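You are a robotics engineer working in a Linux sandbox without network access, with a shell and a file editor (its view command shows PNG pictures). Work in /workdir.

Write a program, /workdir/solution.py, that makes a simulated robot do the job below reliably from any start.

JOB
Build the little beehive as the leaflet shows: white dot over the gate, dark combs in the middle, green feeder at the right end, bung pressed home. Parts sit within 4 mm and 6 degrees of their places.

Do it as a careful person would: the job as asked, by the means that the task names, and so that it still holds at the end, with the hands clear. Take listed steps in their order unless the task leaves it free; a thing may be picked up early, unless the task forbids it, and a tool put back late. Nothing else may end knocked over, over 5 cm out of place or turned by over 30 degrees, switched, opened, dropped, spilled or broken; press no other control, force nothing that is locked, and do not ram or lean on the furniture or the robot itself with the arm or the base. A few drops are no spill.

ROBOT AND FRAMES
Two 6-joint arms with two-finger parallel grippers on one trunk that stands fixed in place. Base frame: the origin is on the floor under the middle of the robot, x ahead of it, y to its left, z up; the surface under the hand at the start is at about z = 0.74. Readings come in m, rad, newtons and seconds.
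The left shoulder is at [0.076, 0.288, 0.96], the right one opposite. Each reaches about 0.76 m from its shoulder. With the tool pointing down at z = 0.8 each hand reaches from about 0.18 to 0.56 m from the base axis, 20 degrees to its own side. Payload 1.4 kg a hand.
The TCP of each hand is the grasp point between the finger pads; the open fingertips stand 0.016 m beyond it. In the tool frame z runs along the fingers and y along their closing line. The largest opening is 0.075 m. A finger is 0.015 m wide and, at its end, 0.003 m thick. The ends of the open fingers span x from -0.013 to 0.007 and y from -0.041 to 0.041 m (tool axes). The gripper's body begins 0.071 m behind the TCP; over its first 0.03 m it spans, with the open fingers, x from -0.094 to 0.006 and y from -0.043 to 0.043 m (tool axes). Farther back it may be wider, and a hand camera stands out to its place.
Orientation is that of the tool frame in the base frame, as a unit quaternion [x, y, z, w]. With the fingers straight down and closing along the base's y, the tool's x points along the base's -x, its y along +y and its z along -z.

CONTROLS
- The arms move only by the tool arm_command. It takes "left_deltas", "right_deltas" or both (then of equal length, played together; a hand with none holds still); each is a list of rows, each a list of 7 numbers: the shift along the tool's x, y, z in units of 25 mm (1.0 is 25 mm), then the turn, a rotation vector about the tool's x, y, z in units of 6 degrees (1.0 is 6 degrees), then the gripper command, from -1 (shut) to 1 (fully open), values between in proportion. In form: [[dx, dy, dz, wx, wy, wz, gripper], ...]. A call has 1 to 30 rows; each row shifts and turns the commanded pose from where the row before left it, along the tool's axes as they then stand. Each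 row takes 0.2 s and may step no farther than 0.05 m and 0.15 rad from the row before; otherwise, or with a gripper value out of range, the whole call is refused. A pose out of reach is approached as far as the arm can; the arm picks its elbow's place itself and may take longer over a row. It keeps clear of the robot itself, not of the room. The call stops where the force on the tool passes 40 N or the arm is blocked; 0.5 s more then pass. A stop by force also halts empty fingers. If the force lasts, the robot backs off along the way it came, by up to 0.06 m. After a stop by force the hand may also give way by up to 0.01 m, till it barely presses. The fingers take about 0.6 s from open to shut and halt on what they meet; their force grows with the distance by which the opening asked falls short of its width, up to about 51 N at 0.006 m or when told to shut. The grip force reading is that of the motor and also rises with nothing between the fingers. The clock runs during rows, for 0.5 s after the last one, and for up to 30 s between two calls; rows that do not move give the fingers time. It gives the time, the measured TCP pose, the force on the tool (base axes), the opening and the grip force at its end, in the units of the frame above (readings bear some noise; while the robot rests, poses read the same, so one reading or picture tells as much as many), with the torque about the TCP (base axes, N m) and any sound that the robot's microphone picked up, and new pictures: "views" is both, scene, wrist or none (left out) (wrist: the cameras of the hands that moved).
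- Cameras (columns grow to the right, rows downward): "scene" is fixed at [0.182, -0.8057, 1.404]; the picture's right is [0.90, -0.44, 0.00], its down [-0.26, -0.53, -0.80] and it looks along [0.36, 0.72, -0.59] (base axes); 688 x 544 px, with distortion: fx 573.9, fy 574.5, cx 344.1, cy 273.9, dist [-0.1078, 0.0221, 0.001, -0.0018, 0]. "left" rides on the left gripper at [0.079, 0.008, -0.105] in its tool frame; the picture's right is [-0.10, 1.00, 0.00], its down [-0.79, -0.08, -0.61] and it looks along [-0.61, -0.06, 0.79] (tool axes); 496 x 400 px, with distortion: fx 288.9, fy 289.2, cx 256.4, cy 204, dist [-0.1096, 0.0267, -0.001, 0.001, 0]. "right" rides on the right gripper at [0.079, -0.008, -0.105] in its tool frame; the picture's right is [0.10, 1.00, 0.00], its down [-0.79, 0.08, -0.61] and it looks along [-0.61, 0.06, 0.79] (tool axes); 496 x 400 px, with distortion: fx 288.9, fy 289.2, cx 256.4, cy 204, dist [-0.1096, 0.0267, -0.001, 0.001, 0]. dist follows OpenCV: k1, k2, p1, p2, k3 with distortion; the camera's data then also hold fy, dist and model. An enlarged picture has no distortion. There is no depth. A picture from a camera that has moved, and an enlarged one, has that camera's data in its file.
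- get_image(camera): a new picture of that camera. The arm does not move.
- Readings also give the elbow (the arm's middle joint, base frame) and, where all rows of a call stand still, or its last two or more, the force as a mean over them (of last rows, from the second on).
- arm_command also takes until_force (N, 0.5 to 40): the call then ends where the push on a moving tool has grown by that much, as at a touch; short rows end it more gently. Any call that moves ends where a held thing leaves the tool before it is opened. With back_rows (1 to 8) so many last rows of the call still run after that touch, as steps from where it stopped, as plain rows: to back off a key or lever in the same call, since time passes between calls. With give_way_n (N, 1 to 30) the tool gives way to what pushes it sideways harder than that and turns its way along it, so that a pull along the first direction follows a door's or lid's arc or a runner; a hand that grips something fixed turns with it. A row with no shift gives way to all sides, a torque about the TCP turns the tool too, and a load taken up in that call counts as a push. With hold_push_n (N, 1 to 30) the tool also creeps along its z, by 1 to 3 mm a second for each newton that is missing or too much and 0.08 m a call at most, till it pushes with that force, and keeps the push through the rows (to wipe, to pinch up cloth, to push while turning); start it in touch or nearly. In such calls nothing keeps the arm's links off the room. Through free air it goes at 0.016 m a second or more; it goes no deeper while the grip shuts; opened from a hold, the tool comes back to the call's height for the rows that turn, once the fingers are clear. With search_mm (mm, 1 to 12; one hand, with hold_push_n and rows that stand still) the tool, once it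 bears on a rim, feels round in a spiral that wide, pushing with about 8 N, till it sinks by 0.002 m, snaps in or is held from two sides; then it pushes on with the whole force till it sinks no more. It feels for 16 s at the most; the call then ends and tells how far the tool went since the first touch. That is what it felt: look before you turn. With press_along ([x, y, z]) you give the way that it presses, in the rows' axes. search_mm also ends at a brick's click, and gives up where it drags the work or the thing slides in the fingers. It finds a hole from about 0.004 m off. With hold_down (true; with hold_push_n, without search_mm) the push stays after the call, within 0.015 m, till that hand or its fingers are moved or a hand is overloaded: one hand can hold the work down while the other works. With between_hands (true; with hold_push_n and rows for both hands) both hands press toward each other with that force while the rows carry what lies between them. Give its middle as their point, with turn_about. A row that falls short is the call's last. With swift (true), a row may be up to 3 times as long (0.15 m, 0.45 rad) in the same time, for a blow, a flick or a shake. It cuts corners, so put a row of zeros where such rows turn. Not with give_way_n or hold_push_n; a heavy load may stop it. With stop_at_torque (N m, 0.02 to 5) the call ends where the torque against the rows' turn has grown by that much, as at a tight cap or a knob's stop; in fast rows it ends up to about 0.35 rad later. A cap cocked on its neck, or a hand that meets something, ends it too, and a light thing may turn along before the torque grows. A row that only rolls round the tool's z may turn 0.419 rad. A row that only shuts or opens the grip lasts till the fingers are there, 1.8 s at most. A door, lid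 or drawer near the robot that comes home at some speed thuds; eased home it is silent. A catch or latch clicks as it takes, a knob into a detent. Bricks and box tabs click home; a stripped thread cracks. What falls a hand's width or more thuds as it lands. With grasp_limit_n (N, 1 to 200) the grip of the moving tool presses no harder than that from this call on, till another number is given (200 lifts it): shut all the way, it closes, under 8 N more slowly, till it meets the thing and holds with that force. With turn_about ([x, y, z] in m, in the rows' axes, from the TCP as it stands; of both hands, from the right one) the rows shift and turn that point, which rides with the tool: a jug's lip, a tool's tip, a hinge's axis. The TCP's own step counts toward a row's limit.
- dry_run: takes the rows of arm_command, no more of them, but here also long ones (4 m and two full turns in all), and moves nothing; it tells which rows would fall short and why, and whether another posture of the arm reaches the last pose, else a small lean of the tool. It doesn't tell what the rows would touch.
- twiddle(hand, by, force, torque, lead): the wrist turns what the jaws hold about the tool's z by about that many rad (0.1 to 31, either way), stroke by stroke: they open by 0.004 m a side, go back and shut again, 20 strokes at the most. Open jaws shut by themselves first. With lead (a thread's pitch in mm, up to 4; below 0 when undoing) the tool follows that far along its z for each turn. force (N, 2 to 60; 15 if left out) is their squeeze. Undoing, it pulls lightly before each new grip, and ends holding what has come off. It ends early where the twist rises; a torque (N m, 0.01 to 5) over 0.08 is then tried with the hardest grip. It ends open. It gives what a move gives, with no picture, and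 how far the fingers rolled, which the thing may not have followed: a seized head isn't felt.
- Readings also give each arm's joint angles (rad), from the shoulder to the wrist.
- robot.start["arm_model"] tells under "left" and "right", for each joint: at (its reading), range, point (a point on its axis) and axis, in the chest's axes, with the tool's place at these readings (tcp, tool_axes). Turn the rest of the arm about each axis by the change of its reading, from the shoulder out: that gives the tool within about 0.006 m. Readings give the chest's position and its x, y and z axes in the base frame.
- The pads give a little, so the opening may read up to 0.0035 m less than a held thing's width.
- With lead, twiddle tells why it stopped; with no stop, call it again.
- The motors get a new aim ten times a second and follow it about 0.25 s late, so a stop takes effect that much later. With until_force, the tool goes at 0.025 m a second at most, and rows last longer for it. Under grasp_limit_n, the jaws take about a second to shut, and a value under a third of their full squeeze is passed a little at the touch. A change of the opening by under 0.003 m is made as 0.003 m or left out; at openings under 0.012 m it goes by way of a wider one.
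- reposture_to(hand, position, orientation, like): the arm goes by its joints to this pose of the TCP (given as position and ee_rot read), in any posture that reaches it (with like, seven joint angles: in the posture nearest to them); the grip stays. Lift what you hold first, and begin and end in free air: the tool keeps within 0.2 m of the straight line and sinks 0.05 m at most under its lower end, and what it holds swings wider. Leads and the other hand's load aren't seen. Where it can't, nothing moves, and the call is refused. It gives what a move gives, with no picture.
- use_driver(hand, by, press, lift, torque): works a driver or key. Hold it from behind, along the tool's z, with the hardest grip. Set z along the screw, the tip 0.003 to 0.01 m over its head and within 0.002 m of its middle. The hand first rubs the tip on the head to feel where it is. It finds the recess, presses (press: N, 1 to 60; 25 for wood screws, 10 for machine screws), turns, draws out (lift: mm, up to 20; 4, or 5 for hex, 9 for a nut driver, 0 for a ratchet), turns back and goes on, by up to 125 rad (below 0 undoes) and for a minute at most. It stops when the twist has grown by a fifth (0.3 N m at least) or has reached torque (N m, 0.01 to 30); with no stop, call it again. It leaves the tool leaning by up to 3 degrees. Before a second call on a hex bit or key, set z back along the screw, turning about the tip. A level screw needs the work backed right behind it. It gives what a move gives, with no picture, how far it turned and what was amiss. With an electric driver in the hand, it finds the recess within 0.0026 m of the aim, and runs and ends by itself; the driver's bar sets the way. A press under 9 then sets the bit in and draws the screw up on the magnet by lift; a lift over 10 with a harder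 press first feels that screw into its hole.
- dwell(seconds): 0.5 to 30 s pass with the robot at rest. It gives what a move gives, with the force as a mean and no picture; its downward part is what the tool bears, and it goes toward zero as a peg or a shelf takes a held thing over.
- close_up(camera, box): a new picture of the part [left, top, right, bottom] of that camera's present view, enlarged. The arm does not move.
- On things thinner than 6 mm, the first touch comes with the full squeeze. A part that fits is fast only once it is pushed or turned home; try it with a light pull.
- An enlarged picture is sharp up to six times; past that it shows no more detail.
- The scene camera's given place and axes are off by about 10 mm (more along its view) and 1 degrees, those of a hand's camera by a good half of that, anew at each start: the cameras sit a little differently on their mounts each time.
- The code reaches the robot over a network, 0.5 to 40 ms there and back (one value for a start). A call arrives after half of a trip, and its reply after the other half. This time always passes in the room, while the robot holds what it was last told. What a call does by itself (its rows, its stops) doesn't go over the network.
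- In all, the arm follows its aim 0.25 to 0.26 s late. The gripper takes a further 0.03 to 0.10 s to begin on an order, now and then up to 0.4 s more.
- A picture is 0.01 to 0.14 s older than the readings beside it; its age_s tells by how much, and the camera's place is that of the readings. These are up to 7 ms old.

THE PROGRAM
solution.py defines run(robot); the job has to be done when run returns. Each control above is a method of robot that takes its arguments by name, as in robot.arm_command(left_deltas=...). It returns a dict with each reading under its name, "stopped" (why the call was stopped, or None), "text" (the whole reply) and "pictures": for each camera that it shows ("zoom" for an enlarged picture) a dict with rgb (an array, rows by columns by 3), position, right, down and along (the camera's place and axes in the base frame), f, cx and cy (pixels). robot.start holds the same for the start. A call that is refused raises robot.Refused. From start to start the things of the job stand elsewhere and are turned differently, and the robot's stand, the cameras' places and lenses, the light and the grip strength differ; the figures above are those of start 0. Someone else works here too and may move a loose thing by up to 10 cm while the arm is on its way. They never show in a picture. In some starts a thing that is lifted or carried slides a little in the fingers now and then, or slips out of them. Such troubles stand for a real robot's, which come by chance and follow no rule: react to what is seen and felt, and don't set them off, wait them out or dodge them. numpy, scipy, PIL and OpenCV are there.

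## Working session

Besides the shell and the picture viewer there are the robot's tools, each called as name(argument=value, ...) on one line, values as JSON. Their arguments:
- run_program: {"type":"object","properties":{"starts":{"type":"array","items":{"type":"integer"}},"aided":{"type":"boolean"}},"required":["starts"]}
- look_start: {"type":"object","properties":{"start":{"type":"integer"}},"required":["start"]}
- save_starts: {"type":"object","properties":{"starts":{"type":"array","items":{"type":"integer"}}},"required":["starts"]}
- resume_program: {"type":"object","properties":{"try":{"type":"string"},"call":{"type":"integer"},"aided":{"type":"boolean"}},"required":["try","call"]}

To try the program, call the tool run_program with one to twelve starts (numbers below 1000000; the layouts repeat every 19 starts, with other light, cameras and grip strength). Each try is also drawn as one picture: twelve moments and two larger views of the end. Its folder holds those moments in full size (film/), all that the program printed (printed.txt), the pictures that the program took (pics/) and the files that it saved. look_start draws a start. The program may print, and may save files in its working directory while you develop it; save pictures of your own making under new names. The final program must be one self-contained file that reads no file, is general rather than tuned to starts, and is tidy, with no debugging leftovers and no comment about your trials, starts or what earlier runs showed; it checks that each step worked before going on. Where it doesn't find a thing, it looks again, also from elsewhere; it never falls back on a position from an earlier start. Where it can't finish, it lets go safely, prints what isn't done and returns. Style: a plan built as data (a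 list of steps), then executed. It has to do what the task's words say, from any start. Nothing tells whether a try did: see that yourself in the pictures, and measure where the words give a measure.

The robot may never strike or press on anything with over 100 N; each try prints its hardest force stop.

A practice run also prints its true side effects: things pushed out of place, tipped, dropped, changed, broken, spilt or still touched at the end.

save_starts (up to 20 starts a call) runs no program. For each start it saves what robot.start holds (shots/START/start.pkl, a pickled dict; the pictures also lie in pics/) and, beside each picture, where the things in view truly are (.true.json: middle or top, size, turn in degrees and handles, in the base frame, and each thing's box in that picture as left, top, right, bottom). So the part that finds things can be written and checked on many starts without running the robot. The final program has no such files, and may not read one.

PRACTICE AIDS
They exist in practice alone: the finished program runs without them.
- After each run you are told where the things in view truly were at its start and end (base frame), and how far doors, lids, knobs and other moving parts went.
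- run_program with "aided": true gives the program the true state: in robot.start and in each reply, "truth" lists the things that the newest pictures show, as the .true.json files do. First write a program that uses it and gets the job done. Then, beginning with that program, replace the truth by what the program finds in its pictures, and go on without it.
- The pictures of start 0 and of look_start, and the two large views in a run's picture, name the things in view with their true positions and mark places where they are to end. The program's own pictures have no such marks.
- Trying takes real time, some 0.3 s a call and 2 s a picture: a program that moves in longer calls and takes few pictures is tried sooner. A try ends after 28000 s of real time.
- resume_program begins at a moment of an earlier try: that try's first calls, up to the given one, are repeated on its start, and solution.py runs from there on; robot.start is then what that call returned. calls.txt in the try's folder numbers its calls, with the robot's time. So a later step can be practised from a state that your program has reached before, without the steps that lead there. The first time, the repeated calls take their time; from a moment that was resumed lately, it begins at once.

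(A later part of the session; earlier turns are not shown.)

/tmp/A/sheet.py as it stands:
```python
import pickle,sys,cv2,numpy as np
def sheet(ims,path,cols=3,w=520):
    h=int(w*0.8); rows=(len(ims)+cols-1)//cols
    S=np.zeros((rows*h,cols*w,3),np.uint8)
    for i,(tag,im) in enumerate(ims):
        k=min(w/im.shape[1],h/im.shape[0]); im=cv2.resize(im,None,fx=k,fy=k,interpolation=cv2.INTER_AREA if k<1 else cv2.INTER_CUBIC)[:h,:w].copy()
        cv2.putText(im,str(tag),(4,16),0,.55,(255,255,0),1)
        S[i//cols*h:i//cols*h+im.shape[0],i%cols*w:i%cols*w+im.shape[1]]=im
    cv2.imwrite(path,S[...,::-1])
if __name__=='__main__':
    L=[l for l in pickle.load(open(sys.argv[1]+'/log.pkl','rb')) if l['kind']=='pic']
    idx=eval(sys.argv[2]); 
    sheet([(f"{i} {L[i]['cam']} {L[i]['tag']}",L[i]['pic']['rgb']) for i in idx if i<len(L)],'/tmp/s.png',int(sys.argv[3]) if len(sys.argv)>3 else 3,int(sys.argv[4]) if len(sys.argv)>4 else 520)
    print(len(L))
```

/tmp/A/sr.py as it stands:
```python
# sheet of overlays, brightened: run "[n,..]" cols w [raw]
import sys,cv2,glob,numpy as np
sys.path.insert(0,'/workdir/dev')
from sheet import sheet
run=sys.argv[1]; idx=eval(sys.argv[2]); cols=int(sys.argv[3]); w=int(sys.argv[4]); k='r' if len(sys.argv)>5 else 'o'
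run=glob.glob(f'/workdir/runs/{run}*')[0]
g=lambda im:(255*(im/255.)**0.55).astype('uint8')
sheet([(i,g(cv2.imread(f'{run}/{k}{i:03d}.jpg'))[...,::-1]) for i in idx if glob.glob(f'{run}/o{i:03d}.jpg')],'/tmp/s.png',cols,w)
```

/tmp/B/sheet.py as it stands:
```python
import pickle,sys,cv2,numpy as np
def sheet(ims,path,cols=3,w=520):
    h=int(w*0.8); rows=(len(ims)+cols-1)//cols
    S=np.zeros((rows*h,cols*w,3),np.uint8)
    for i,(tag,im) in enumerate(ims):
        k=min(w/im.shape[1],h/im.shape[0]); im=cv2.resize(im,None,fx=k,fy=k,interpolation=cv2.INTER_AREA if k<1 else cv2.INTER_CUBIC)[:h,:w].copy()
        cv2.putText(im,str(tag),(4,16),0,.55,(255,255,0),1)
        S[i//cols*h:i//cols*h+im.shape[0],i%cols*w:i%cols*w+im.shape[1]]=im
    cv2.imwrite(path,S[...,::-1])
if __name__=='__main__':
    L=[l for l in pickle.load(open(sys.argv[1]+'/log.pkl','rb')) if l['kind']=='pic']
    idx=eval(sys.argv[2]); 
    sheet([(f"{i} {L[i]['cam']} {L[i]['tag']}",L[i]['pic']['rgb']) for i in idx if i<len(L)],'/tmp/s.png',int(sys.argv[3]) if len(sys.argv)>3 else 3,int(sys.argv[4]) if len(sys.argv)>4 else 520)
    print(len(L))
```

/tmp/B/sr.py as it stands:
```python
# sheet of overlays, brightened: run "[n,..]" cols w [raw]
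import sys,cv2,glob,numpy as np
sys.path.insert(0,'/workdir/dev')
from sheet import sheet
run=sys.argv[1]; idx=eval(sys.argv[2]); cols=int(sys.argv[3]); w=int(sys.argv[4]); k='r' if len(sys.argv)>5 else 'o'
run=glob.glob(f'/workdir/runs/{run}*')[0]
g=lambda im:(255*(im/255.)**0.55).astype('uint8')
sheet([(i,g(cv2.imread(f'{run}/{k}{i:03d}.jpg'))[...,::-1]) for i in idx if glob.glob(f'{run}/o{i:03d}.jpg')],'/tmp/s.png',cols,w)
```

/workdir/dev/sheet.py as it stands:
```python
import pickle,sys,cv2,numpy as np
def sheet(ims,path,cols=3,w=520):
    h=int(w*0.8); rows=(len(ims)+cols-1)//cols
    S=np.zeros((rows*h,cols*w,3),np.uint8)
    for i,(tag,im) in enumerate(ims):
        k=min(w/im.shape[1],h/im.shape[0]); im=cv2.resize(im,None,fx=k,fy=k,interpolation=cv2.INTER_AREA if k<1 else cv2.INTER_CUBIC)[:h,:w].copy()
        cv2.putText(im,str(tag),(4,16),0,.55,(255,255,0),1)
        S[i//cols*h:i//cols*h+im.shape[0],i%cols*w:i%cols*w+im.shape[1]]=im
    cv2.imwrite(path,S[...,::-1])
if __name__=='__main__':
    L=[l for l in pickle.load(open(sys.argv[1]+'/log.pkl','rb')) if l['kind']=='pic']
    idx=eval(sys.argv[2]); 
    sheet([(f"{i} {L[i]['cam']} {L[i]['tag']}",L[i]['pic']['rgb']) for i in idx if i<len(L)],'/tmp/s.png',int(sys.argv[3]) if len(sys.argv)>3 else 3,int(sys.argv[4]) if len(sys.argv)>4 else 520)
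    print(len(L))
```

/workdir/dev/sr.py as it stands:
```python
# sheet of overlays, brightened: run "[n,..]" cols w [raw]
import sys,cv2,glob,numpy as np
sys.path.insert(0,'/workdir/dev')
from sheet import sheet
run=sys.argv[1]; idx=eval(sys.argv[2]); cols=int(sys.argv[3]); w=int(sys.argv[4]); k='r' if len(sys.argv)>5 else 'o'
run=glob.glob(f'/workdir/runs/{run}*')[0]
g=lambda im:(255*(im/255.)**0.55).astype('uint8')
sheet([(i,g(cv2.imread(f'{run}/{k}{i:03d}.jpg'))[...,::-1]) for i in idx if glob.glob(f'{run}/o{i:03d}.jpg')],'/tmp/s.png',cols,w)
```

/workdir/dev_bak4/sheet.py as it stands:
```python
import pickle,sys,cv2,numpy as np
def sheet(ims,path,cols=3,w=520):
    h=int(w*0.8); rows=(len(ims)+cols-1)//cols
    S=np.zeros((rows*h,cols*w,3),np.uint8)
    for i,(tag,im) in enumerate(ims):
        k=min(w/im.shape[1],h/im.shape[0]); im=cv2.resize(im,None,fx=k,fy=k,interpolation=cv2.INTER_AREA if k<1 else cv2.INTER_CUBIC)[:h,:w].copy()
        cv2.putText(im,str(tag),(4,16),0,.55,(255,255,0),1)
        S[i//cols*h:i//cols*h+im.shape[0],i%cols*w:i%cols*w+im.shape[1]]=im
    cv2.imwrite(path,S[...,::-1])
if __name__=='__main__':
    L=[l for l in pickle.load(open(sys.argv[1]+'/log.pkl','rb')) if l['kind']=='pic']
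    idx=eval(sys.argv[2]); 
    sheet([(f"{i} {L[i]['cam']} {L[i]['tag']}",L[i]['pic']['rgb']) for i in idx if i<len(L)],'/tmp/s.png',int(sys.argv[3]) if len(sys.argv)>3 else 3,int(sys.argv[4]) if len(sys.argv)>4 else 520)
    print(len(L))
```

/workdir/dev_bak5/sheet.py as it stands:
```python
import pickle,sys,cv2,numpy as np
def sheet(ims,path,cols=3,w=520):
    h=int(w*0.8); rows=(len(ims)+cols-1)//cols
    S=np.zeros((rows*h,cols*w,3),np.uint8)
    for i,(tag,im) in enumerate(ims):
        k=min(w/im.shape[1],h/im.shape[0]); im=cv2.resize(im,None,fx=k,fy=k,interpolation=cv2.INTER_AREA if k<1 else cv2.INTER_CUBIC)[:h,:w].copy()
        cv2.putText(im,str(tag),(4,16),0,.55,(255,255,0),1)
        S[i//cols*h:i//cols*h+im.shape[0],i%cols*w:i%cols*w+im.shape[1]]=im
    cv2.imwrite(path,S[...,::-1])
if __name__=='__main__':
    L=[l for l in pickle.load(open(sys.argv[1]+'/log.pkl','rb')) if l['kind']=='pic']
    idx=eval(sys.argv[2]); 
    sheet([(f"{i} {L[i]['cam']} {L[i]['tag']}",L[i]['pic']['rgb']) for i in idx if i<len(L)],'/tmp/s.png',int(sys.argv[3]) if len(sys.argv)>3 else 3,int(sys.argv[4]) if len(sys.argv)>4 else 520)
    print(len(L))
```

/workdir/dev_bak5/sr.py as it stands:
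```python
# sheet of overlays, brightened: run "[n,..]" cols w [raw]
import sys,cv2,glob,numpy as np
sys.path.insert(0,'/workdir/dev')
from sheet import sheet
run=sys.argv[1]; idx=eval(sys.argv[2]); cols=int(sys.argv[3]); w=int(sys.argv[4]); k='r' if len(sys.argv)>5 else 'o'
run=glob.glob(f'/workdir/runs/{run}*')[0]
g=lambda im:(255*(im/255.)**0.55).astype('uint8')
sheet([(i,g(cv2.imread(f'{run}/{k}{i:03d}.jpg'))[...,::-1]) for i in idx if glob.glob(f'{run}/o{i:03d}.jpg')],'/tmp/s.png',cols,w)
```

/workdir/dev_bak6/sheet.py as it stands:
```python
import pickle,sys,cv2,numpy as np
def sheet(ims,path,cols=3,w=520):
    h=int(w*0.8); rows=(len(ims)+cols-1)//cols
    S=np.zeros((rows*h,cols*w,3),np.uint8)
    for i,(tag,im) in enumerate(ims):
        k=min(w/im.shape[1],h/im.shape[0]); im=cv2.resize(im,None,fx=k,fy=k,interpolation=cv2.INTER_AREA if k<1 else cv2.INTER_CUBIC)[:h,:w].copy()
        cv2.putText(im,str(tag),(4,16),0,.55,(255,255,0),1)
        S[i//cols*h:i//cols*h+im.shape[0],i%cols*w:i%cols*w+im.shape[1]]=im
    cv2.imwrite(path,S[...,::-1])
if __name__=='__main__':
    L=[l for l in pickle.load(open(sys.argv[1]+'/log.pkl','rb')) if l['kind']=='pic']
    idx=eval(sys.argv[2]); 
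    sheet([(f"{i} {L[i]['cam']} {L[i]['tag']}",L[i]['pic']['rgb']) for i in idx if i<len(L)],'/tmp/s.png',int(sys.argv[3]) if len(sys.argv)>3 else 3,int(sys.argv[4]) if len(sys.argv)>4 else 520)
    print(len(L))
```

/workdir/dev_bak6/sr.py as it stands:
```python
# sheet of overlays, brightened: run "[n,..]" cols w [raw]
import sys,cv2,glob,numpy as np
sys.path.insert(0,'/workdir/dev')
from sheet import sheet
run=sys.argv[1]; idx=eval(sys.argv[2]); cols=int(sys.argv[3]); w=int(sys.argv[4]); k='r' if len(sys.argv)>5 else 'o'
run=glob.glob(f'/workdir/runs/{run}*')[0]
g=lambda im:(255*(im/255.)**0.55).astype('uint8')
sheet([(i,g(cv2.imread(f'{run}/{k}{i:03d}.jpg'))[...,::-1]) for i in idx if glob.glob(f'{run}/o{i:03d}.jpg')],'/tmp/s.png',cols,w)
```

```bash
cd /workdir/dev; cat s6_plan.py
```

```text
from s5_find import *  #dev

# ---------------------------------------------------------------- the parts, and how to hold them

LEANS = (12, 25, 35, 45, 54, 62, 70)
ROUND = range(0, 360, 20)
LIFT, SLIDE = False, True
TIP = (3, 0, 12)


def hand_spheres(opening):
    """Centres and radii of spheres that cover a hand."""
    body = [(-44, 0, -120, 33), (-44, 0, -165, 36), (-44, 0, -225, 42), (10, 0, -114, 10), (35, 0, -114, 10), (60, 0, -114, 11)]
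    body += [(x, y, z, 8) for x, z in ((85.5, -106.5), (88.5, -123.5), (78.5, -116.5), (95.5, -113.5)) for y in (-12, 12)]
    body += [(x, y, -78, 17) for x in (-82, -44, -7) for y in (-29, 0, 29)]
    finger = [(-55, 13, -50, 9), (0, 13, -50, 9), (-38, 8, -30, 6.5), (2, 8, -30, 6.5)]
    tip = [(-22, 3.3, -12, 3.3), (5, 3.3, -12, 3.3), (-13, 2.5, 0, 2.5), (5, 2.5, 0, 2.5), (-3.5, 1.5, 14, 1.5), (5.4, 1.5, 14, 1.5)]
    rows = np.array(body + [(x, s * (y + 500 * opening), z, r) for x, y, z, r in finger + tip for s in (-1, 1)]) / 1000
    return rows[:, :3], rows[:, 3]


CENTRES, RADII = hand_spheres(0)
FINGERS = CENTRES[:, 2] > -0.06
RADII, COUNTS = RADII + np.where(FINGERS, -0.003, 0.002), np.where(FINGERS, 2.0, 1.0)


def distances(P, bodies, far=0.07):
    """How far points are from the nearest body, up to `far`."""
    flat_P = P.reshape(-1, 3)
    d = np.full(len(flat_P), far)
    low = np.nonzero(flat_P[:, 2] < max([apply(b.T, b.shape.corners)[:, 2].max() for b in bodies] + [-9]) + far)[0]
    x, y, z = flat_P[low].T.copy()
    for body in bodies:
        box = apply(body.T, body.shape.corners)
        (x0, y0, z0), (x1, y1, z1) = box.min(0) - far, box.max(0) + far
        near = low[(x > x0) & (x < x1) & (y > y0) & (y < y1) & (z > z0) & (z < z1)]
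        for chunk in np.array_split(near, len(near) // 20000 + 1) if len(near) else ():
            d[chunk] = np.minimum(d[chunk], body.shape.depth(apply(inv(body.T), flat_P[chunk])))
    return d.reshape(P.shape[:-1])


def carried(T, P):
    """Points (..., n, 3) that ride on poses (..., 4, 4)."""
    return P @ np.swapaxes(T[..., :3, :3], -1, -2) + T[..., None, :3, 3]


def raised(T, height):
    T = T.copy()
    T[..., 2, 3] += height
    return T


def crowding(clear):
    """The cost of passing this close to something."""
    return np.where(clear < 0, np.inf, 2.5 * np.maximum(1 - clear / 0.014, 0) ** 2)


class Kind:
    """A sort of part: its shape, how many ways round it looks the same, its weight, and its grasps.

    Each spot is (point, headings, width, opening, cost, whether the part may only be slid), in mm and degrees;
    `pad` is the point between the fingers that goes there.
    """

    def __init__(self, shape, turns=1, weight=0.0, rise=0.03, spots=(), pad=(0, 0, 0), passable=False, skews=()):
        self.shape, self.turns, self.weight, self.rise, self.skews = shape, turns, weight, rise, skews
        self.round = turns > 2
        size = shape.hi - shape.lo
        grid = [np.linspace(a, b, int(n / 0.022) + 2) for a, b, n in zip(shape.lo, shape.hi, size)]
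        P = np.stack(np.meshgrid(*grid), -1).reshape(-1, 3)
        self.skin = P[((P == shape.lo) | (P == shape.hi)).any(1)]
        rows = [(pose(np.array(point) / 1000, tool_axes(*np.radians([heading, lean]))) @ pose(np.array(pad) / -1000),
                 width / 1000, opening / 1000, cost + (lean / 48) ** 2, slide)
                for point, headings, width, opening, cost, slide in spots for heading in headings for lean in LEANS]
        if rows:
            G, width, opening, cost, slide = (np.array(column) for column in zip(*rows))
            spheres = np.array([hand_spheres(each)[0] for each in opening])
            P = carried(G, spheres)
            own = np.min([distances(P + UP * h, [Body("", shape, np.eye(4))]) for h in (0, 0.02, 0.045)], 0) - RADII
            cost = cost + crowding(own[:, ~FINGERS].min(1))
            ok = np.isfinite(cost)
            self.G, self.width, self.opening, self.cost, self.slide, self.spheres, P = (
                each[ok] for each in (G, width, opening, cost, slide, spheres, P))
            apart = np.array([(np.linalg.norm(p[:, None] - P[:, None], axis=3) - RADII - RADII[:, None]).min((1, 2))
                              for p in P]) if passable else None
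            self.clash = None if apart is None else crowding(0.5 * (apart - 0.016))

    def unlike(self, G):
        """How far each grasp is from this one."""
        return ((self.G - G) ** 2).sum((1, 2)) / 0.05 + ((self.G - G)[:, :3, 3] ** 2).sum(1) / 0.02 ** 2

    def nearest(self, G):
        return self.unlike(G).argmin()

    def copies(self, T):
        """The poses in which the part looks the same."""
        return np.array([T @ flat(0, 0, 0, 2 * math.pi * k / self.turns) for k in range(self.turns)])


def frame_kind(shape):
    spots = [((0, y, 99), (h,), 18, 31, (y / 36) ** 2, LIFT)
             for h in (90, -90) for y in np.sign(h) * np.array([-42, -28, -14, 0, 20])]
    return Kind(shape, 2, 0.8, 0.11, spots, passable=True)


def make_kinds():
    posts = [((x, -68, 36), (0, 90, 180, 270), 20, 42, cost, way) for x in (-34, 34) for cost, way in ((8, LIFT), (0, SLIDE))]
    rails = [((x, 96.6, 36), (0, 180), 11, 34, 1, SLIDE) for x in (-70, 0, 70)]
    rails += [((x, y, 36), (90, 270), 11, 34, 1, SLIDE) for x in (-124.8, 124.8) for y in (-15, 50)]
    walls = [((x, y, 100), (0, 180), 14, 40, (x / 40) ** 2, LIFT) for x in (-68, -34, 0, 34, 68) for y in (-66, 66)]
    walls += [((x, y, 98), (90, 270), 14, 40, 3 + abs(y) / 20, LIFT) for x in (-111, 111) for y in (-30, 0, 30)]
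    handle = [((x, 0, 85), (0, 180), 20, 46, (x / 30) ** 2, LIFT) for x in (-32, -16, 0, 16, 32)]
    handle += [((x, 0, 93), (0, 180), 20, 46, 0, SLIDE) for x in (-24, 0, 24)]
    return {
        "floor": Kind(floor_shape(), 1, 3.5, 0.025, posts + rails),
        "gate": Kind(gate_shape(), 2, 0.2, 0.035, [((x, 0, 36), (0, 180), 8, 32, abs(x) / 8, LIFT) for x in (-12, 0, 12)]),
        "box": Kind(box_shape(), 1, 3.6, 0.05, walls),
        "comb": frame_kind(frame_shape(DARK, 9.9)),
        "foundation": frame_kind(frame_shape(PINE, 1)),
        "feeder": frame_kind(feeder_shape()),
        "crown board": Kind(crown_shape(), 2, 1.3, 0.03, [((0, 0, 15), ROUND, 52, 75, 0, LIFT)], TIP),
        "bung": Kind(bung_shape(), len(ROUND), 0.2, 0.04, [((0, 0, 22), ROUND, 38, 64, 0, LIFT)], TIP),
        "roof": Kind(roof_shape(), 2, 3.5, 0.075, handle, passable=True, skews=(15, 28, 40, 50)),
        "frame": Kind(any_frame_shape(), 2),
        "rack": Kind(rack_shape(), 2), "gate block": Kind(holder_shape(), 2), "leaflet": Kind(leaflet_shape())}


class Part(Body):
    def __init__(self, name, kind, T):
        super().__init__(name, kind.shape, T)
        self.kind, self.snapped, self.pushes, self.haunts = kind, False, 0, []
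        self.sureness = 0.0 if name in ("floor", "box") else np.inf  # that it is not the other way round


# ---------------------------------------------------------------- planning

HANDS = tuple(SIDE)
REGRASP, HANDOVER = 9.0, 6.0


def spacing(T, shape, bodies):
    """The least gap, seen from above, between a shape's outline at poses (..., 4, 4) and the bodies' outlines."""
    mine = carried(T, shape.corners)[..., :2]
    least = np.full(T.shape[:-2], 1.0)
    for body in bodies:
        theirs = apply(body.T, body.shape.corners)[:, :2]
        axes = np.concatenate([np.broadcast_to(body.T[:2, :3], T[..., :2, :3].shape), T[..., :2, :3]], -1)
        axes = axes / np.maximum(np.linalg.norm(axes, axis=-2, keepdims=True), 0.3)
        a, b = mine @ axes, theirs @ axes
        apart = np.maximum(a.min(-2) - b.max(-2), b.min(-2) - a.max(-2))
        least = np.minimum(least, np.where(np.linalg.norm(axes, axis=-2) > 0.9, apart, -1).max(-1))
    return least


def level_poses(x, y, z, yaw):
    x, y, z, yaw = np.broadcast_arrays(x, y, z, yaw)
    T = np.tile(np.eye(4), x.shape + (1, 1))
    T[..., 0, 0], T[..., 0, 1], T[..., 1, 0], T[..., 1, 1] = np.cos(yaw), -np.sin(yaw), np.sin(yaw), np.cos(yaw)
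    T[..., :3, 3] = np.stack([x, y, z], -1)
    return T


class Planner:
    """Chooses grasps, resting places on the way and the hive's site, from what the arms can reach."""

    def __init__(self, arms, room, parts):
        self.arms, self.room, self.parts, self.rng = arms, room, parts, np.random.default_rng(0)
        self.table, self.shunned = None, {}

    def map_table(self, seen):
        """Notes the area that the things stand on and, from the points seen of it, where the table begins."""
        used = np.vstack([apply(part.T, part.shape.corners)[:, :2] for part in self.parts])
        self.table = ConvexHull(used).equations
        near = min(np.percentile(seen[:, 0], 0.1), used[:, 0].min()) - 0.015
        self.room[0].local = pose((max(near - self.room[0].shape.lo[0], 0.0), 0, 0))

    def others(self, part):
        """The parts that stay behind when this one is taken."""
        return [other for other in self.parts if part not in other.line() and not isinstance(other.line()[-1], Arm)]

    def on_table(self, T, shape):
        """Whether the shape keeps to the area that the things stood on at first, which is surely table."""
        P = carried(T, shape.corners)[..., :2]
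        return (P @ self.table[:, :2].T + self.table[:, 2]).max((-1, -2)) < 0.02

    def holding(self, kind, stations, bodies, rise, itself=(), spheres=None):
        """The cost [station, hand, grasp] of holding a part at each station, and of lifting it straight up."""
        T = (stations[:, None] if stations.ndim == 3 else stations) @ kind.G
        cost, above = np.empty((len(T), 2, len(kind.G))), raised(T, np.where(kind.slide, 0.03, max(rise, 0.04)))
        for h, hand in enumerate(HANDS):
            margin = self.arms[hand].joints_for(T)[1]
            ok = margin > 0.02
            margin[ok] = np.minimum(margin[ok], self.arms[hand].joints_for(above[ok])[1] + 0.02)
            cost[:, h] = np.where(margin > 0.02, 3 * np.maximum(1 - margin / 0.3, 0) ** 2 + 200 * np.maximum(0.07 - margin, 0), np.inf)
        s, g = np.nonzero(np.isfinite(cost).any(1))
        P = carried(T[s, g], kind.spheres[g] if spheres is None else spheres)
        d = np.minimum(distances(P, bodies), distances(P + 0.035 * UP, bodies))
        d = np.minimum(d, distances(P, itself) + np.where(FINGERS, -0.002, 0.008))
        cost[s, :, g] += crowding(((d - RADII) * COUNTS).min(1))[:, None]
        return cost + kind.cost / 2

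    def slidable(self, start, stations, shape, bodies):
        """Whether a part can be slid straight from its pose to each station."""
        t = np.linspace(0.15, 0.85, 6)[:, None]
        turn = wrap(np.arctan2(stations[:, 1, 0], stations[:, 0, 0]) - yaw_of(start))
        p = start[:3, 3] + t[..., None] * (stations[:, :3, 3] - start[:3, 3])
        way = level_poses(p[..., 0], p[..., 1], TABLE_Z, yaw_of(start) + t * turn)
        return (spacing(way, shape, bodies) > min(0.004, spacing(start, shape, bodies))).all(0)

    def picking(self, part, starts):
        """The cost [hand, grasp] of taking a part, and the turn by which the closing fingers are to set it straight."""
        kind, others = part.kind, self.others(part)
        cost = self.holding(kind, starts, others + self.room, kind.rise).min(0)
        skew = np.zeros(cost.shape)
        for angle in np.radians([s * a for a in kind.skews for s in (-1, 1)]):
            turned = np.array([[start @ pose(p) @ flat(0, 0, 0, angle) @ pose(-p) for p in kind.G[:, :3, 3]] for start in starts])
            wide = self.holding(kind, turned, others + self.room, kind.rise, [part], hand_spheres(OPEN)[0])
            room = spacing(turned, kind.shape, others)[:, None]
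            wide = (wide + np.where(room > -0.012, 200 * np.maximum(0.008 - room, 0), np.inf)).min(0) + 2 + 6 * abs(angle)
            cost, skew = np.minimum(cost, wide), np.where(wide < cost, angle, skew)
        return cost + self.shunned.get(part, 0.0), skew

    def shun(self, part, hand, g):
        """Makes a grasp that failed, and those much like it, less attractive."""
        alike = np.exp(-part.kind.unlike(part.kind.G[g]))
        self.shunned[part] = self.shunned.get(part, 0.0) + 2.5 * np.outer(np.array(HANDS) == hand, alike)

    def table_stations(self, part, count):
        """Free places on the table near a part, upright."""
        n = 6000
        x, y = (part.T[:2, 3] + self.rng.normal(size=(n, 2)) * self.rng.uniform(0.02, 0.16, (n, 1))).T
        T = level_poses(x, y, TABLE_Z, self.rng.uniform(0, 2 * math.pi, n))
        return T[self.on_table(T, part.shape) & (spacing(T, part.shape, self.others(part)) > 0.02)][:count]

    def air_stations(self, part):
        """Places between the two arms where a part may change hands."""
        T = level_poses(*np.meshgrid((0.35, 0.4, 0.45), (-0.06, 0, 0.06), (0.87, 0.92, 0.96), np.radians(range(0, 360, 20))))
        T = T.reshape(-1, 4, 4)
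        return T[distances(carried(T, part.kind.skin), self.others(part) + self.room).min(1) > 0.04]

    def ways(self, part, starts, far):
        """All ways of coming to hold a part: rounds of (cost [hand, grasp], the moves that lead to each)."""
        kind, others = part.kind, self.others(part)
        if isinstance(part.parent, Arm):
            cost = np.full((2, len(kind.G)), np.inf)
            cost[HANDS.index(part.parent.side), kind.nearest(inv(part.local))] = 0.0
            rounds = [(cost, lambda h, g: [])]
        else:
            cost, skew = self.picking(part, starts)
            rounds = [(cost, lambda h, g: [("take", HANDS[h], g, skew[h, g])])]
        if not far:
            return rounds
        table = self.table_stations(part, 260)
        at_table = self.holding(kind, table, others + self.room, kind.rise)
        stuck = np.where(kind.slide & ~self.slidable(part.T, table, kind.shape, others)[:, None], np.inf, 0)[:, None]
        moved = 8 * np.linalg.norm(table[:, :2, 3] - part.T[:2, 3], axis=1)

        def regrasp(cost, moves, extra):
            down = (cost + at_table + extra).reshape(len(table), -1)
            up = (down.min(1) + moved + REGRASP)[:, None, None] + at_table

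            def trace(h, g):
                s = up[:, h, g].argmin()
                return moves(*np.unravel_index(down[s].argmin(), cost.shape)) + [("put", table[s]), ("take", HANDS[h], g, 0)]
            return up.min(0), trace

        def handover(cost, moves):
            across = (cost + at_air)[:, ::-1, :, None] + kind.clash + at_air[:, :, None, :] + HANDOVER

            def trace(h, g):
                s, first = np.unravel_index(across[:, h, :, g].argmin(), across[:, h, :, g].shape)
                return moves(1 - h, first) + [("pass", air[s], HANDS[h], g)]
            return across.min((0, 2)), trace

        if len(table):
            rounds.append(regrasp(*rounds[0], stuck))
            rounds.append(regrasp(*rounds[1], 0.0))
        if kind.clash is not None:
            air = self.air_stations(part)
            at_air = self.holding(kind, air, others + self.room, 0.0) + np.where(kind.slide, np.inf, 0)
            rounds += [handover(*each) for each in rounds] if len(air) else []
        return rounds

    def route(self, part, goal, afresh=False):
        """The cheapest list of moves that brings a part to its goal, or None; `afresh` asks for another grasp."""
        kind, others = part.kind, self.others(part)
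        goals = kind.copies(goal)
        placing = self.holding(kind, goals, others + self.room, kind.rise, spheres=hand_spheres(kind.width.max())[0])
        placing += np.where(kind.slide & (goal[2, 3] > TABLE_Z + 0.005), np.inf, 0)
        stuck = np.where(kind.slide & ~self.slidable(part.T, goals, kind.shape, others)[:, None], np.inf, 0)[:, None]
        for far in (False, True):
            rounds = self.ways(part, part.T[None], far)
            total = np.array([cost + placing + (stuck if k == 0 else 0) for k, (cost, _) in enumerate(rounds)])
            total[0] += 30 * afresh
            if total.min() < (np.inf if far else REGRASP):
                k, s, h, g = np.unravel_index(total.argmin(), total.shape)
                self.last = total.min()  #dev
                return rounds[k][1](h, g) + [("put", goals[s])]
        return None

    def site(self, jobs):
        """Where to build: the pose of the floor from which all (part, place on the floor) are easiest to do."""
        floor = jobs[0][0]
        ways = [[cost for cost, _ in self.ways(part, part.kind.copies(part.T), not part.kind.round)] for part, _ in jobs]

        def free(spots, most):
            T = level_poses(*spots.T[:2], TABLE_Z, spots[:, 2])
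            T = T[self.on_table(T, floor.shape)]
            return T[spacing(T, floor.shape, self.others(floor)) > 0.008][:most]

        def best(sites, count, hindered=True):
            return sites[np.argsort(self.toil(sites, jobs, ways, hindered))[:count]]

        spots = self.rng.uniform((0.42, -0.15, -math.pi), (0.76, 0.3, math.pi), (300000, 3))
        sites = free(spots[np.argsort(spots[:, 0] + self.rng.exponential(0.15, len(spots)))], 2500)
        sites = best(best(np.concatenate([floor.T[None], sites]), 80, False), 5)
        for _ in range(3):
            spots = np.array([(*site[:2, 3], yaw_of(site)) for site in sites] * 100)
            sites = best(np.concatenate([sites, free(spots + self.rng.normal(size=spots.shape) * (0.008, 0.008, 0.07), 40)]), 5)
        return sites[0]

    def toil(self, sites, jobs, ways, hindered):
        """The cost of building at each site; `hindered` counts in how the hive there hinders taking the parts."""
        floor = jobs[0][0]
        built, waiting = [], self.others(floor)
        total = 3 * np.maximum(1 - spacing(sites, floor.shape, waiting) / 0.03, 0) ** 2
        for (part, place), (direct, *roundabout) in zip(jobs, ways):
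            kind, waiting = part.kind, [other for other in waiting if other is not part]
            roundabout = np.minimum(np.min(roundabout + [direct + 30], 0), 60.0)
            if part is floor:
                stuck = kind.slide & ~self.slidable(part.T, sites, kind.shape, waiting)[:, None]
                direct = direct + np.where(stuck, np.inf, 0)[:, None]
            elif hindered:
                P = carried(np.linalg.inv(sites)[:, None] @ part.T @ kind.G, kind.spheres)
                free, direct = direct.min(), direct + crowding(((distances(P, built) - RADII) * COUNTS).min(-1))[:, None]
                roundabout = roundabout + np.minimum(direct.min((1, 2), keepdims=True), 99) - min(free, 99)
            inside = crowding((distances(carried(place @ kind.G, kind.spheres), built) - RADII)[:, ~FINGERS].min(1))
            placing = self.holding(kind, sites @ place, waiting + self.room, kind.rise) + inside
            placing += np.where(kind.slide & (part is not floor), np.inf, 0)
            stays = (sites == part.T).all((1, 2))
            total += np.where(stays, 0.0, np.minimum((np.minimum(direct, roundabout) + placing).min((1, 2)), 200))
            built.append(Body("", part.shape, place))
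            self.detail = (self.detail if len(built) > 1 else []) + [total.copy()]  #dev
        self.best, self.detail = total.min(), np.diff(np.array(self.detail)[:, total.argmin()], prepend=0)  #dev
        return total

    def figure(self, arm, q):
        """Centres and radii of spheres that cover an arm at joint readings (..., 6)."""
        centres, radii = hand_spheres(arm.gap if arm.held else max(arm.gap, arm.opening))
        elbow, wrist = np.moveaxis(arm.joints_at(q)[..., 1:3, :], -2, 0)
        forearm = np.stack([elbow + t * (wrist - elbow) for t in (0, 0.25, 0.5, 0.75, 1)], -2)
        return np.concatenate([carried(arm.pose_at(q), centres), forearm], -2), np.r_[radii, np.full(5, 0.055)]

    def clearance(self, arm):
        """How far a hand, with what it holds, is from the things on the table."""
        P, radii = self.figure(arm, arm.q)
        if arm.held:
            P, radii = np.r_[P, apply(arm.held.T, arm.held.kind.skin)], np.r_[radii, np.zeros(len(arm.held.kind.skin))]
        return (distances(P, self.others(arm.held) + self.room[:1]) - radii).min()

    def refuge(self, arm):
        """The nearest place on the table where the hand can put down what it holds."""
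        part = arm.held
        table = self.table_stations(part, 260)
        cost = self.holding(part.kind, table, self.others(part) + self.room, 0.0)
        cost = cost[:, HANDS.index(arm.side), part.kind.nearest(inv(part.local))]
        if not np.isfinite(cost).any():
            raise Mishap(f"no room for the {part.name}")
        return table[(cost + 8 * np.linalg.norm(table[:, :2, 3] - part.T[:2, 3], axis=1)).argmin()]

    def landing(self, part):
        """Where a part would first touch something if it were lowered straight down."""
        drops = np.arange(0, 0.4, 0.003)
        clear = distances(apply(part.T, part.kind.skin) - drops[:, None, None] * UP, self.others(part) + self.room)
        return raised(part.T, -drops[(clear.min(1) < 0).argmax()])

    def parking(self, arm, eye, watched):
        """Joint readings at which an arm is out of the way, and hides few of these points from the scene camera."""
        side = SIDE[arm.side]
        T = np.array([pose(shoulder(arm.side) + [r * math.cos(a), r * math.sin(a), z], tool_axes(a + roll, lean))
                      for a in side * np.radians([15, 35, 55, 75, 95]) for r in (0.22, 0.28) for z in (0.0, 0.05)
                      for lean in (0.1, 0.4) for roll in (-1.2, 0, 1.2)])
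        q, margin = arm.joints_for(T)
        P, radii = self.figure(arm, q)
        aside = ((P - eye) ** 2).sum(-1)[..., None] - ((P - eye) @ unit(watched - eye).T) ** 2
        hidden = (aside < (radii[:, None] + 0.01) ** 2).any(1).mean(1)
        clear = (distances(P, self.room) - radii).min(1)
        return q[(hidden + 0.012 * np.abs(q[:, [0, 5]]).sum(1) + (margin < 0.15) + (clear < 0.02)).argmin()]

    def path(self, arm, goal, slide=False):
        """Joint readings, one a row, that lead to the goal's clear of everything, keeping a held part level."""
        held, start = arm.held, arm.q
        bodies = self.others(held) + self.room + self.arms[OTHER[arm.side]].bodies()
        other = self.arms[OTHER[arm.side]].held
        bodies += [] if other in (None, held) else [other]
        ends = arm.pose_at(np.array([start, goal]))
        ups = held.local[:3, 2] if held else None
        t = np.linspace(0, 4, 33)
        hats = np.maximum(1 - np.abs(t[:, None] - np.arange(5)), 0)

        def trace(knots):
            """Knots (..., 3, 6) hold the progress, a shift, a turn and a lean, on top of the straight way in joints."""
            u = hats[:, 1:4] @ knots[..., :1] + hats[:, 4:]
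            bump = hats[:, 1:4] @ knots[..., 1:]
            T = arm.pose_at(start + u * (goal - start))
            if held:
                want = unit((1 - u) * (ends[0, :3, :3] @ ups) + u * (ends[1, :3, :3] @ ups))
                turn = Rotation.from_rotvec(np.cross(T[..., :3, :3] @ ups, want).reshape(-1, 3))
                T[..., :3, :3] = turn.as_matrix().reshape(T[..., :3, :3].shape) @ T[..., :3, :3]
            else:
                T[..., :3, :3] = T[..., :3, :3] @ Rotation.from_rotvec(bump.reshape(-1, 5)[:, 4:] * [0, 1, 0]).as_matrix().reshape(T[..., :3, :3].shape)
            T[..., :3, :3] = level_poses(0, 0, 0, bump[..., 3])[..., :3, :3] @ T[..., :3, :3]
            T[..., :3, 3] += bump[..., :3]
            if slide:
                T[..., 2, 3] = ends[0, 2, 3] + u[..., 0] * (ends[1, 2, 3] - ends[0, 2, 3])
            q, margin = arm.joints_for(T)
            P, radii = self.figure(arm, q)
            clear = (distances(P, bodies) - radii).min(-1)
            if held:
                skin = carried(T @ held.local, held.kind.skin)
                clear = np.minimum(clear, distances(skin, [b for b in bodies if not (slide and b is self.room[0])]).min(-1))
            steps = np.linalg.norm(np.diff(T[..., :3, 3], axis=-2), axis=-1) + 0.12 * np.abs(np.diff(q, axis=-2)).max(-1)
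            gone = np.pad(np.cumsum(steps, -1), [(0, 0)] * (steps.ndim - 1) + [(1, 0)])
            slope = 0.0 if slide else 0.2
            need = np.minimum(clear[..., :1] + slope * gone, clear[..., -1:] + slope * (gone[..., -1:] - gone))
            need = np.minimum(need - 0.003, 0.003 if slide else 0.016)
            reach = np.minimum(0.05, np.minimum(margin[..., :1], margin[..., -1:]) - 0.01)
            wrong = np.maximum(need - clear, 0) + 0.2 * np.maximum(reach - margin, 0) + np.maximum(steps.max(-1) - 0.09, 0)[..., None]
            near = (np.maximum(1 - clear[..., 1:] / 0.035, 0) ** 2 * steps).sum(-1)
            return gone[..., -1] + 4 * near + 60 * wrong.sum(-1), wrong.max(-1), q, gone, clear

        best = np.zeros((3, 6))
        best[:, 0] = (0.25, 0.5, 0.75)
        cost, wrong, q, gone, clear = trace(best)
        sigma = np.array([0.15, 0.05, 0.05, 0.05, 0.2, 0.2]) * (0.4 if slide else 1.0)
        for attempt in range(14):
            if wrong <= 0 and (cost < 1.35 * gone[-1] or attempt >= 4):
                break
            scale = self.rng.uniform(0.1, 1.0 if attempt % 4 < 2 else 0.4, (40, 1, 1))
            knots = best + sigma * scale * (self.rng.normal(size=(40, 3, 6)) + self.rng.normal(size=(40, 1, 6)))
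            if attempt == 0:
                knots[:20, :, 0] = (0.02, 0.5, 0.98)
                knots[:20, :, 3] = np.linspace(0.02, 0.17, 20)[:, None]
                knots[:20:2, :, [1, 2, 4, 5]] = 0
            knots[..., 0] = np.clip(knots[..., 0], 0, 1)
            tried = trace(knots)
            k = tried[0].argmin()
            if tried[0][k] < cost:
                best, (cost, wrong, q, gone, clear) = knots[k], (each[k] for each in tried)
        if wrong > 0.004:
            raise Mishap("no free way")
        pace = np.minimum(np.clip(0.9 * clear, 0.014, 0.045), 0.012 + 0.35 * np.minimum(gone, gone[-1] - gone))
        rows = np.r_[0, np.cumsum(np.diff(gone) / pace[1:] + 1e-9)]
        at = np.linspace(0, rows[-1], int(rows[-1]) + 3)[1:]
        return np.stack([np.interp(at, rows, each) for each in q.T], -1)
```

```bash
cd /workdir/dev; cut -c1-200 ../runs/027_start145/log.txt | head -14; sed -n 44,60p ../runs/027_start143/log.txt | cut -c1-250; python3 sr.py 027_start145 "[0,1,2]" 3 560
```

```text
[4 18s 20] candidate box (680,394,740,72) 0.77 1.00
[5 18s 22] best of box [9.2 9.1] 512 [-12.9   3.9  13.    0.6   0.1  -1.9]
[5 18s 22] tried box (672,383,753,70) 0.85 0.92
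[5 18s 22]   o0  scen[ 0.   0.3  4.9  0.5 -0.1 -0. ] box[ 4.6 -7.8  0.   0.   0.   0. ] 
[5 18s 22] sides box [127.6 115. ] 12.624114990234375
[5 18s 23] candidate roof (735,-403,740,120) 0.74 1.00
[6 18s 25] best of roof [9.4] 311 [2.  1.3 5.6 0.1 0.6 2.6]
[6 18s 25] tried roof (733,-402,746,123) 0.77 0.94
[6 18s 25]   o1  scen[ 0.5  0.7  2.7 -0.1 -0.2  0.2] roof[ 6.8  1.2  0.1 -0.   0.  -0.2] 
[6 18s 26] candidate leaflet (965,-3,740,-76) 0.30 1.00
[7 18s 27] best of leaflet [7.5] 282 [ -6.9  -9.9   8.6   0.6   0.  -14.8]
[7 18s 27] tried leaflet (954,1,749,-91) 0.37 0.75
[7 18s 27]   o2  scen[ 0.8 -1.7 -1.1 -0.4 -0.   0.1] leaf[ 2.  -6.5  0.4  0.1  0.  -0.1] 
[7 18s 29] candidate rack (468,-329,740,92) 0.58 1.00
[15 44s 62]   o5  roof[-2.1 -0.8 -0.1 -0.   0.  -0.1] 
[15 44s 63] candidate rack (363,-136,740,80) 0.55 0.64
[15 44s 63] best of rack [8.1] 173 [-1.1 -3.7  0.4  0.2  0.1  4.1]
[15 44s 63] tried rack (366,-137,740,84) 0.56 0.81
[15 44s 63] frames ['foundation', 'foundation', 'feeder', 'comb', 'comb', 'foundation'] [[0.1 0.1 5.7 5.7 5.7 1.1]
 [0.1 0.1 3.9 3.9 3.9 2.8]
 [1.  1.  3.4 3.4 3.4 4. ]
 [3.2 3.2 0.  0.  0.  5.3]
 [8.8 8.8 0.9 0.9 0.9 0. ]
 [0.  0.  9.7 9.7 9.7 0. ]]
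[15 44s 63]   o6 com:0.0/15/0.3 BAD comb
[15 44s 63]   o7  
[15 44s 65] candidate gate block (540,-310,740,4) 1.98 0.04
[15 44s 65] candidate gate block (448,-54,740,124) 0.40 0.12
[15 44s 65] candidate gate block (448,-350,740,80) 2.90 0.02
[15 44s 65] candidate bung (392,50,740,16) 0.70 1.00
[15 44s 65] best of bung [8.3] 24 [ 1.6 -4.2 -2.9  0.2  0.  -0.1]
```

```bash
cd /workdir/dev; python3 -c "
import cv2,numpy as np
from sheet import sheet
ims=[cv2.imread(f)[...,::-1] for f in ['../runs/027_start145/r000.jpg','../runs/027_start145/o000.jpg','../runs/027_start143/r006.jpg','../runs/027_start143/o007.jpg']]
sheet(list(enumerate(ims)),'/tmp/s.png',2,640)"
```

```text
(no output)
```

View /tmp/s.png

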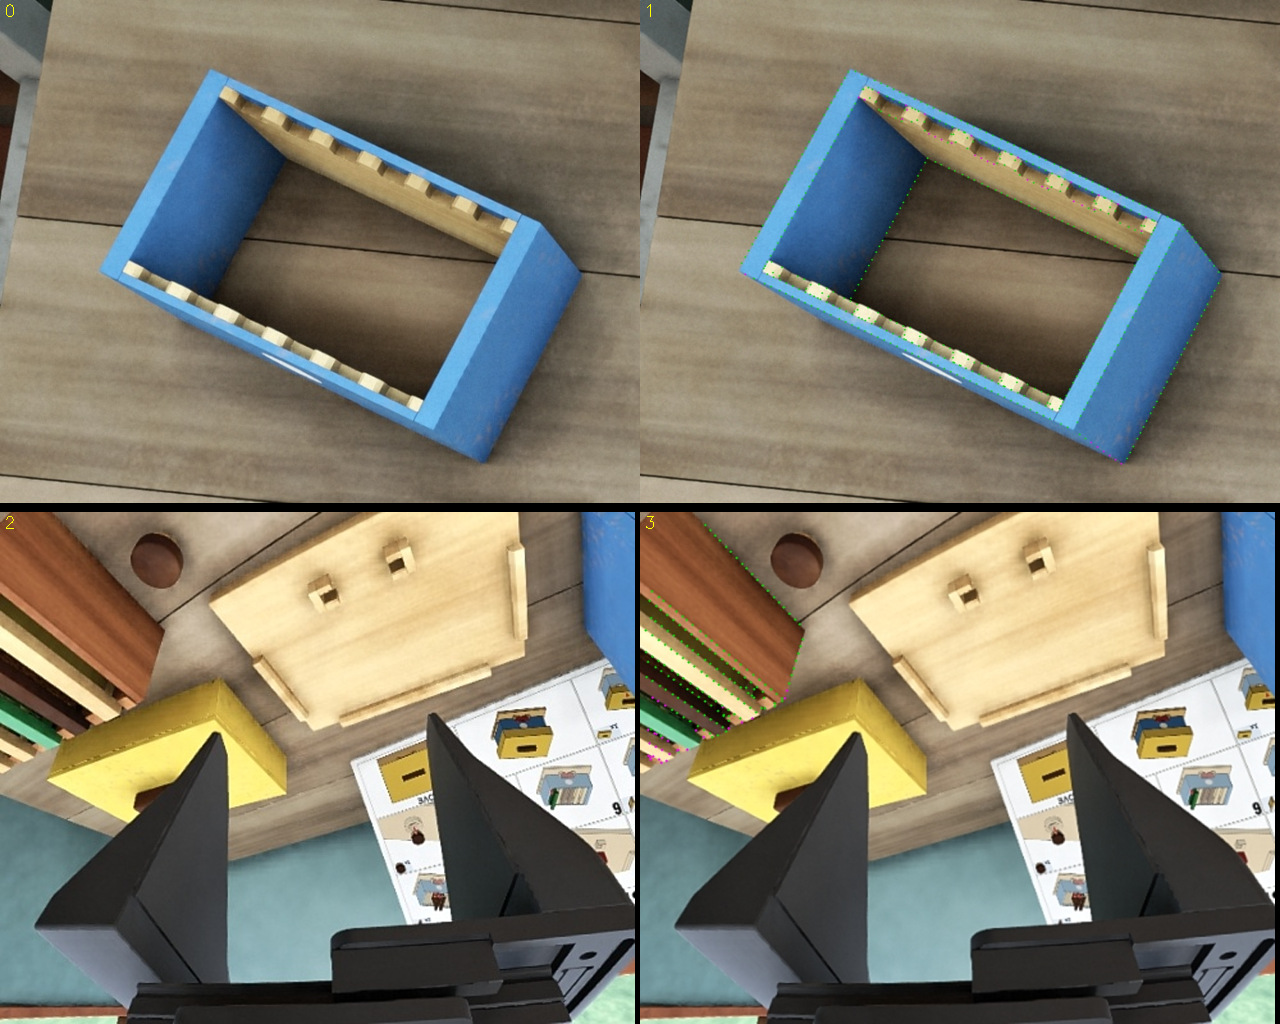

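```bash
cd /workdir/dev; for d in ../runs/02[3-7]*; do echo -n "$(basename $d): "; grep "sides" $d/log.txt | sed -E 's/.*sides (...)[a-z]* \[ *([-0-9.]+) +([-0-9.]+) *\].*/\1 \2 \3/' | awk '{printf "%s%.0f ", substr($1,1,1), $2-$3}'; echo; done
```

```text
023_start62: b-6 f11 b2 f22 b0 b0 b1 b0 b0 b0 b0 b10 b14 
023_start64: b5 f83 b2 b0 b0 b0 b1 b1 b0 b0 b-1 b0 b0 f79 b0 b0 b0 b1 b1 b3 
023_start65: b5 f88 b3 b2 b0 b0 b-0 b1 b0 b0 b-0 b0 
023_start66: b-0 f100 b-0 b0 b0 b0 b-0 b2 b-2 b1 b3 b0 b0 b0 b0 b0 b0 b0 b0 b-1 b1 f22 b0 b0 b0 b11 
023_start67: b-14 f91 
023_start92: b7 f82 b4 b0 b0 b0 b1 
027_start105: b-9 f80 b3 
027_start106: b13 f76 
027_start109: b3 f71 b7 b2 b11 
027_start117: b8 b1 f16 b0 b3 b4 
027_start119: b17 f20 
027_start134: b11 f67 b3 
027_start143: b18 f56 
027_start145: b13 f80 
027_start157: b15 f59 
027_start62: b2 f19 b2 b6 b4 
```

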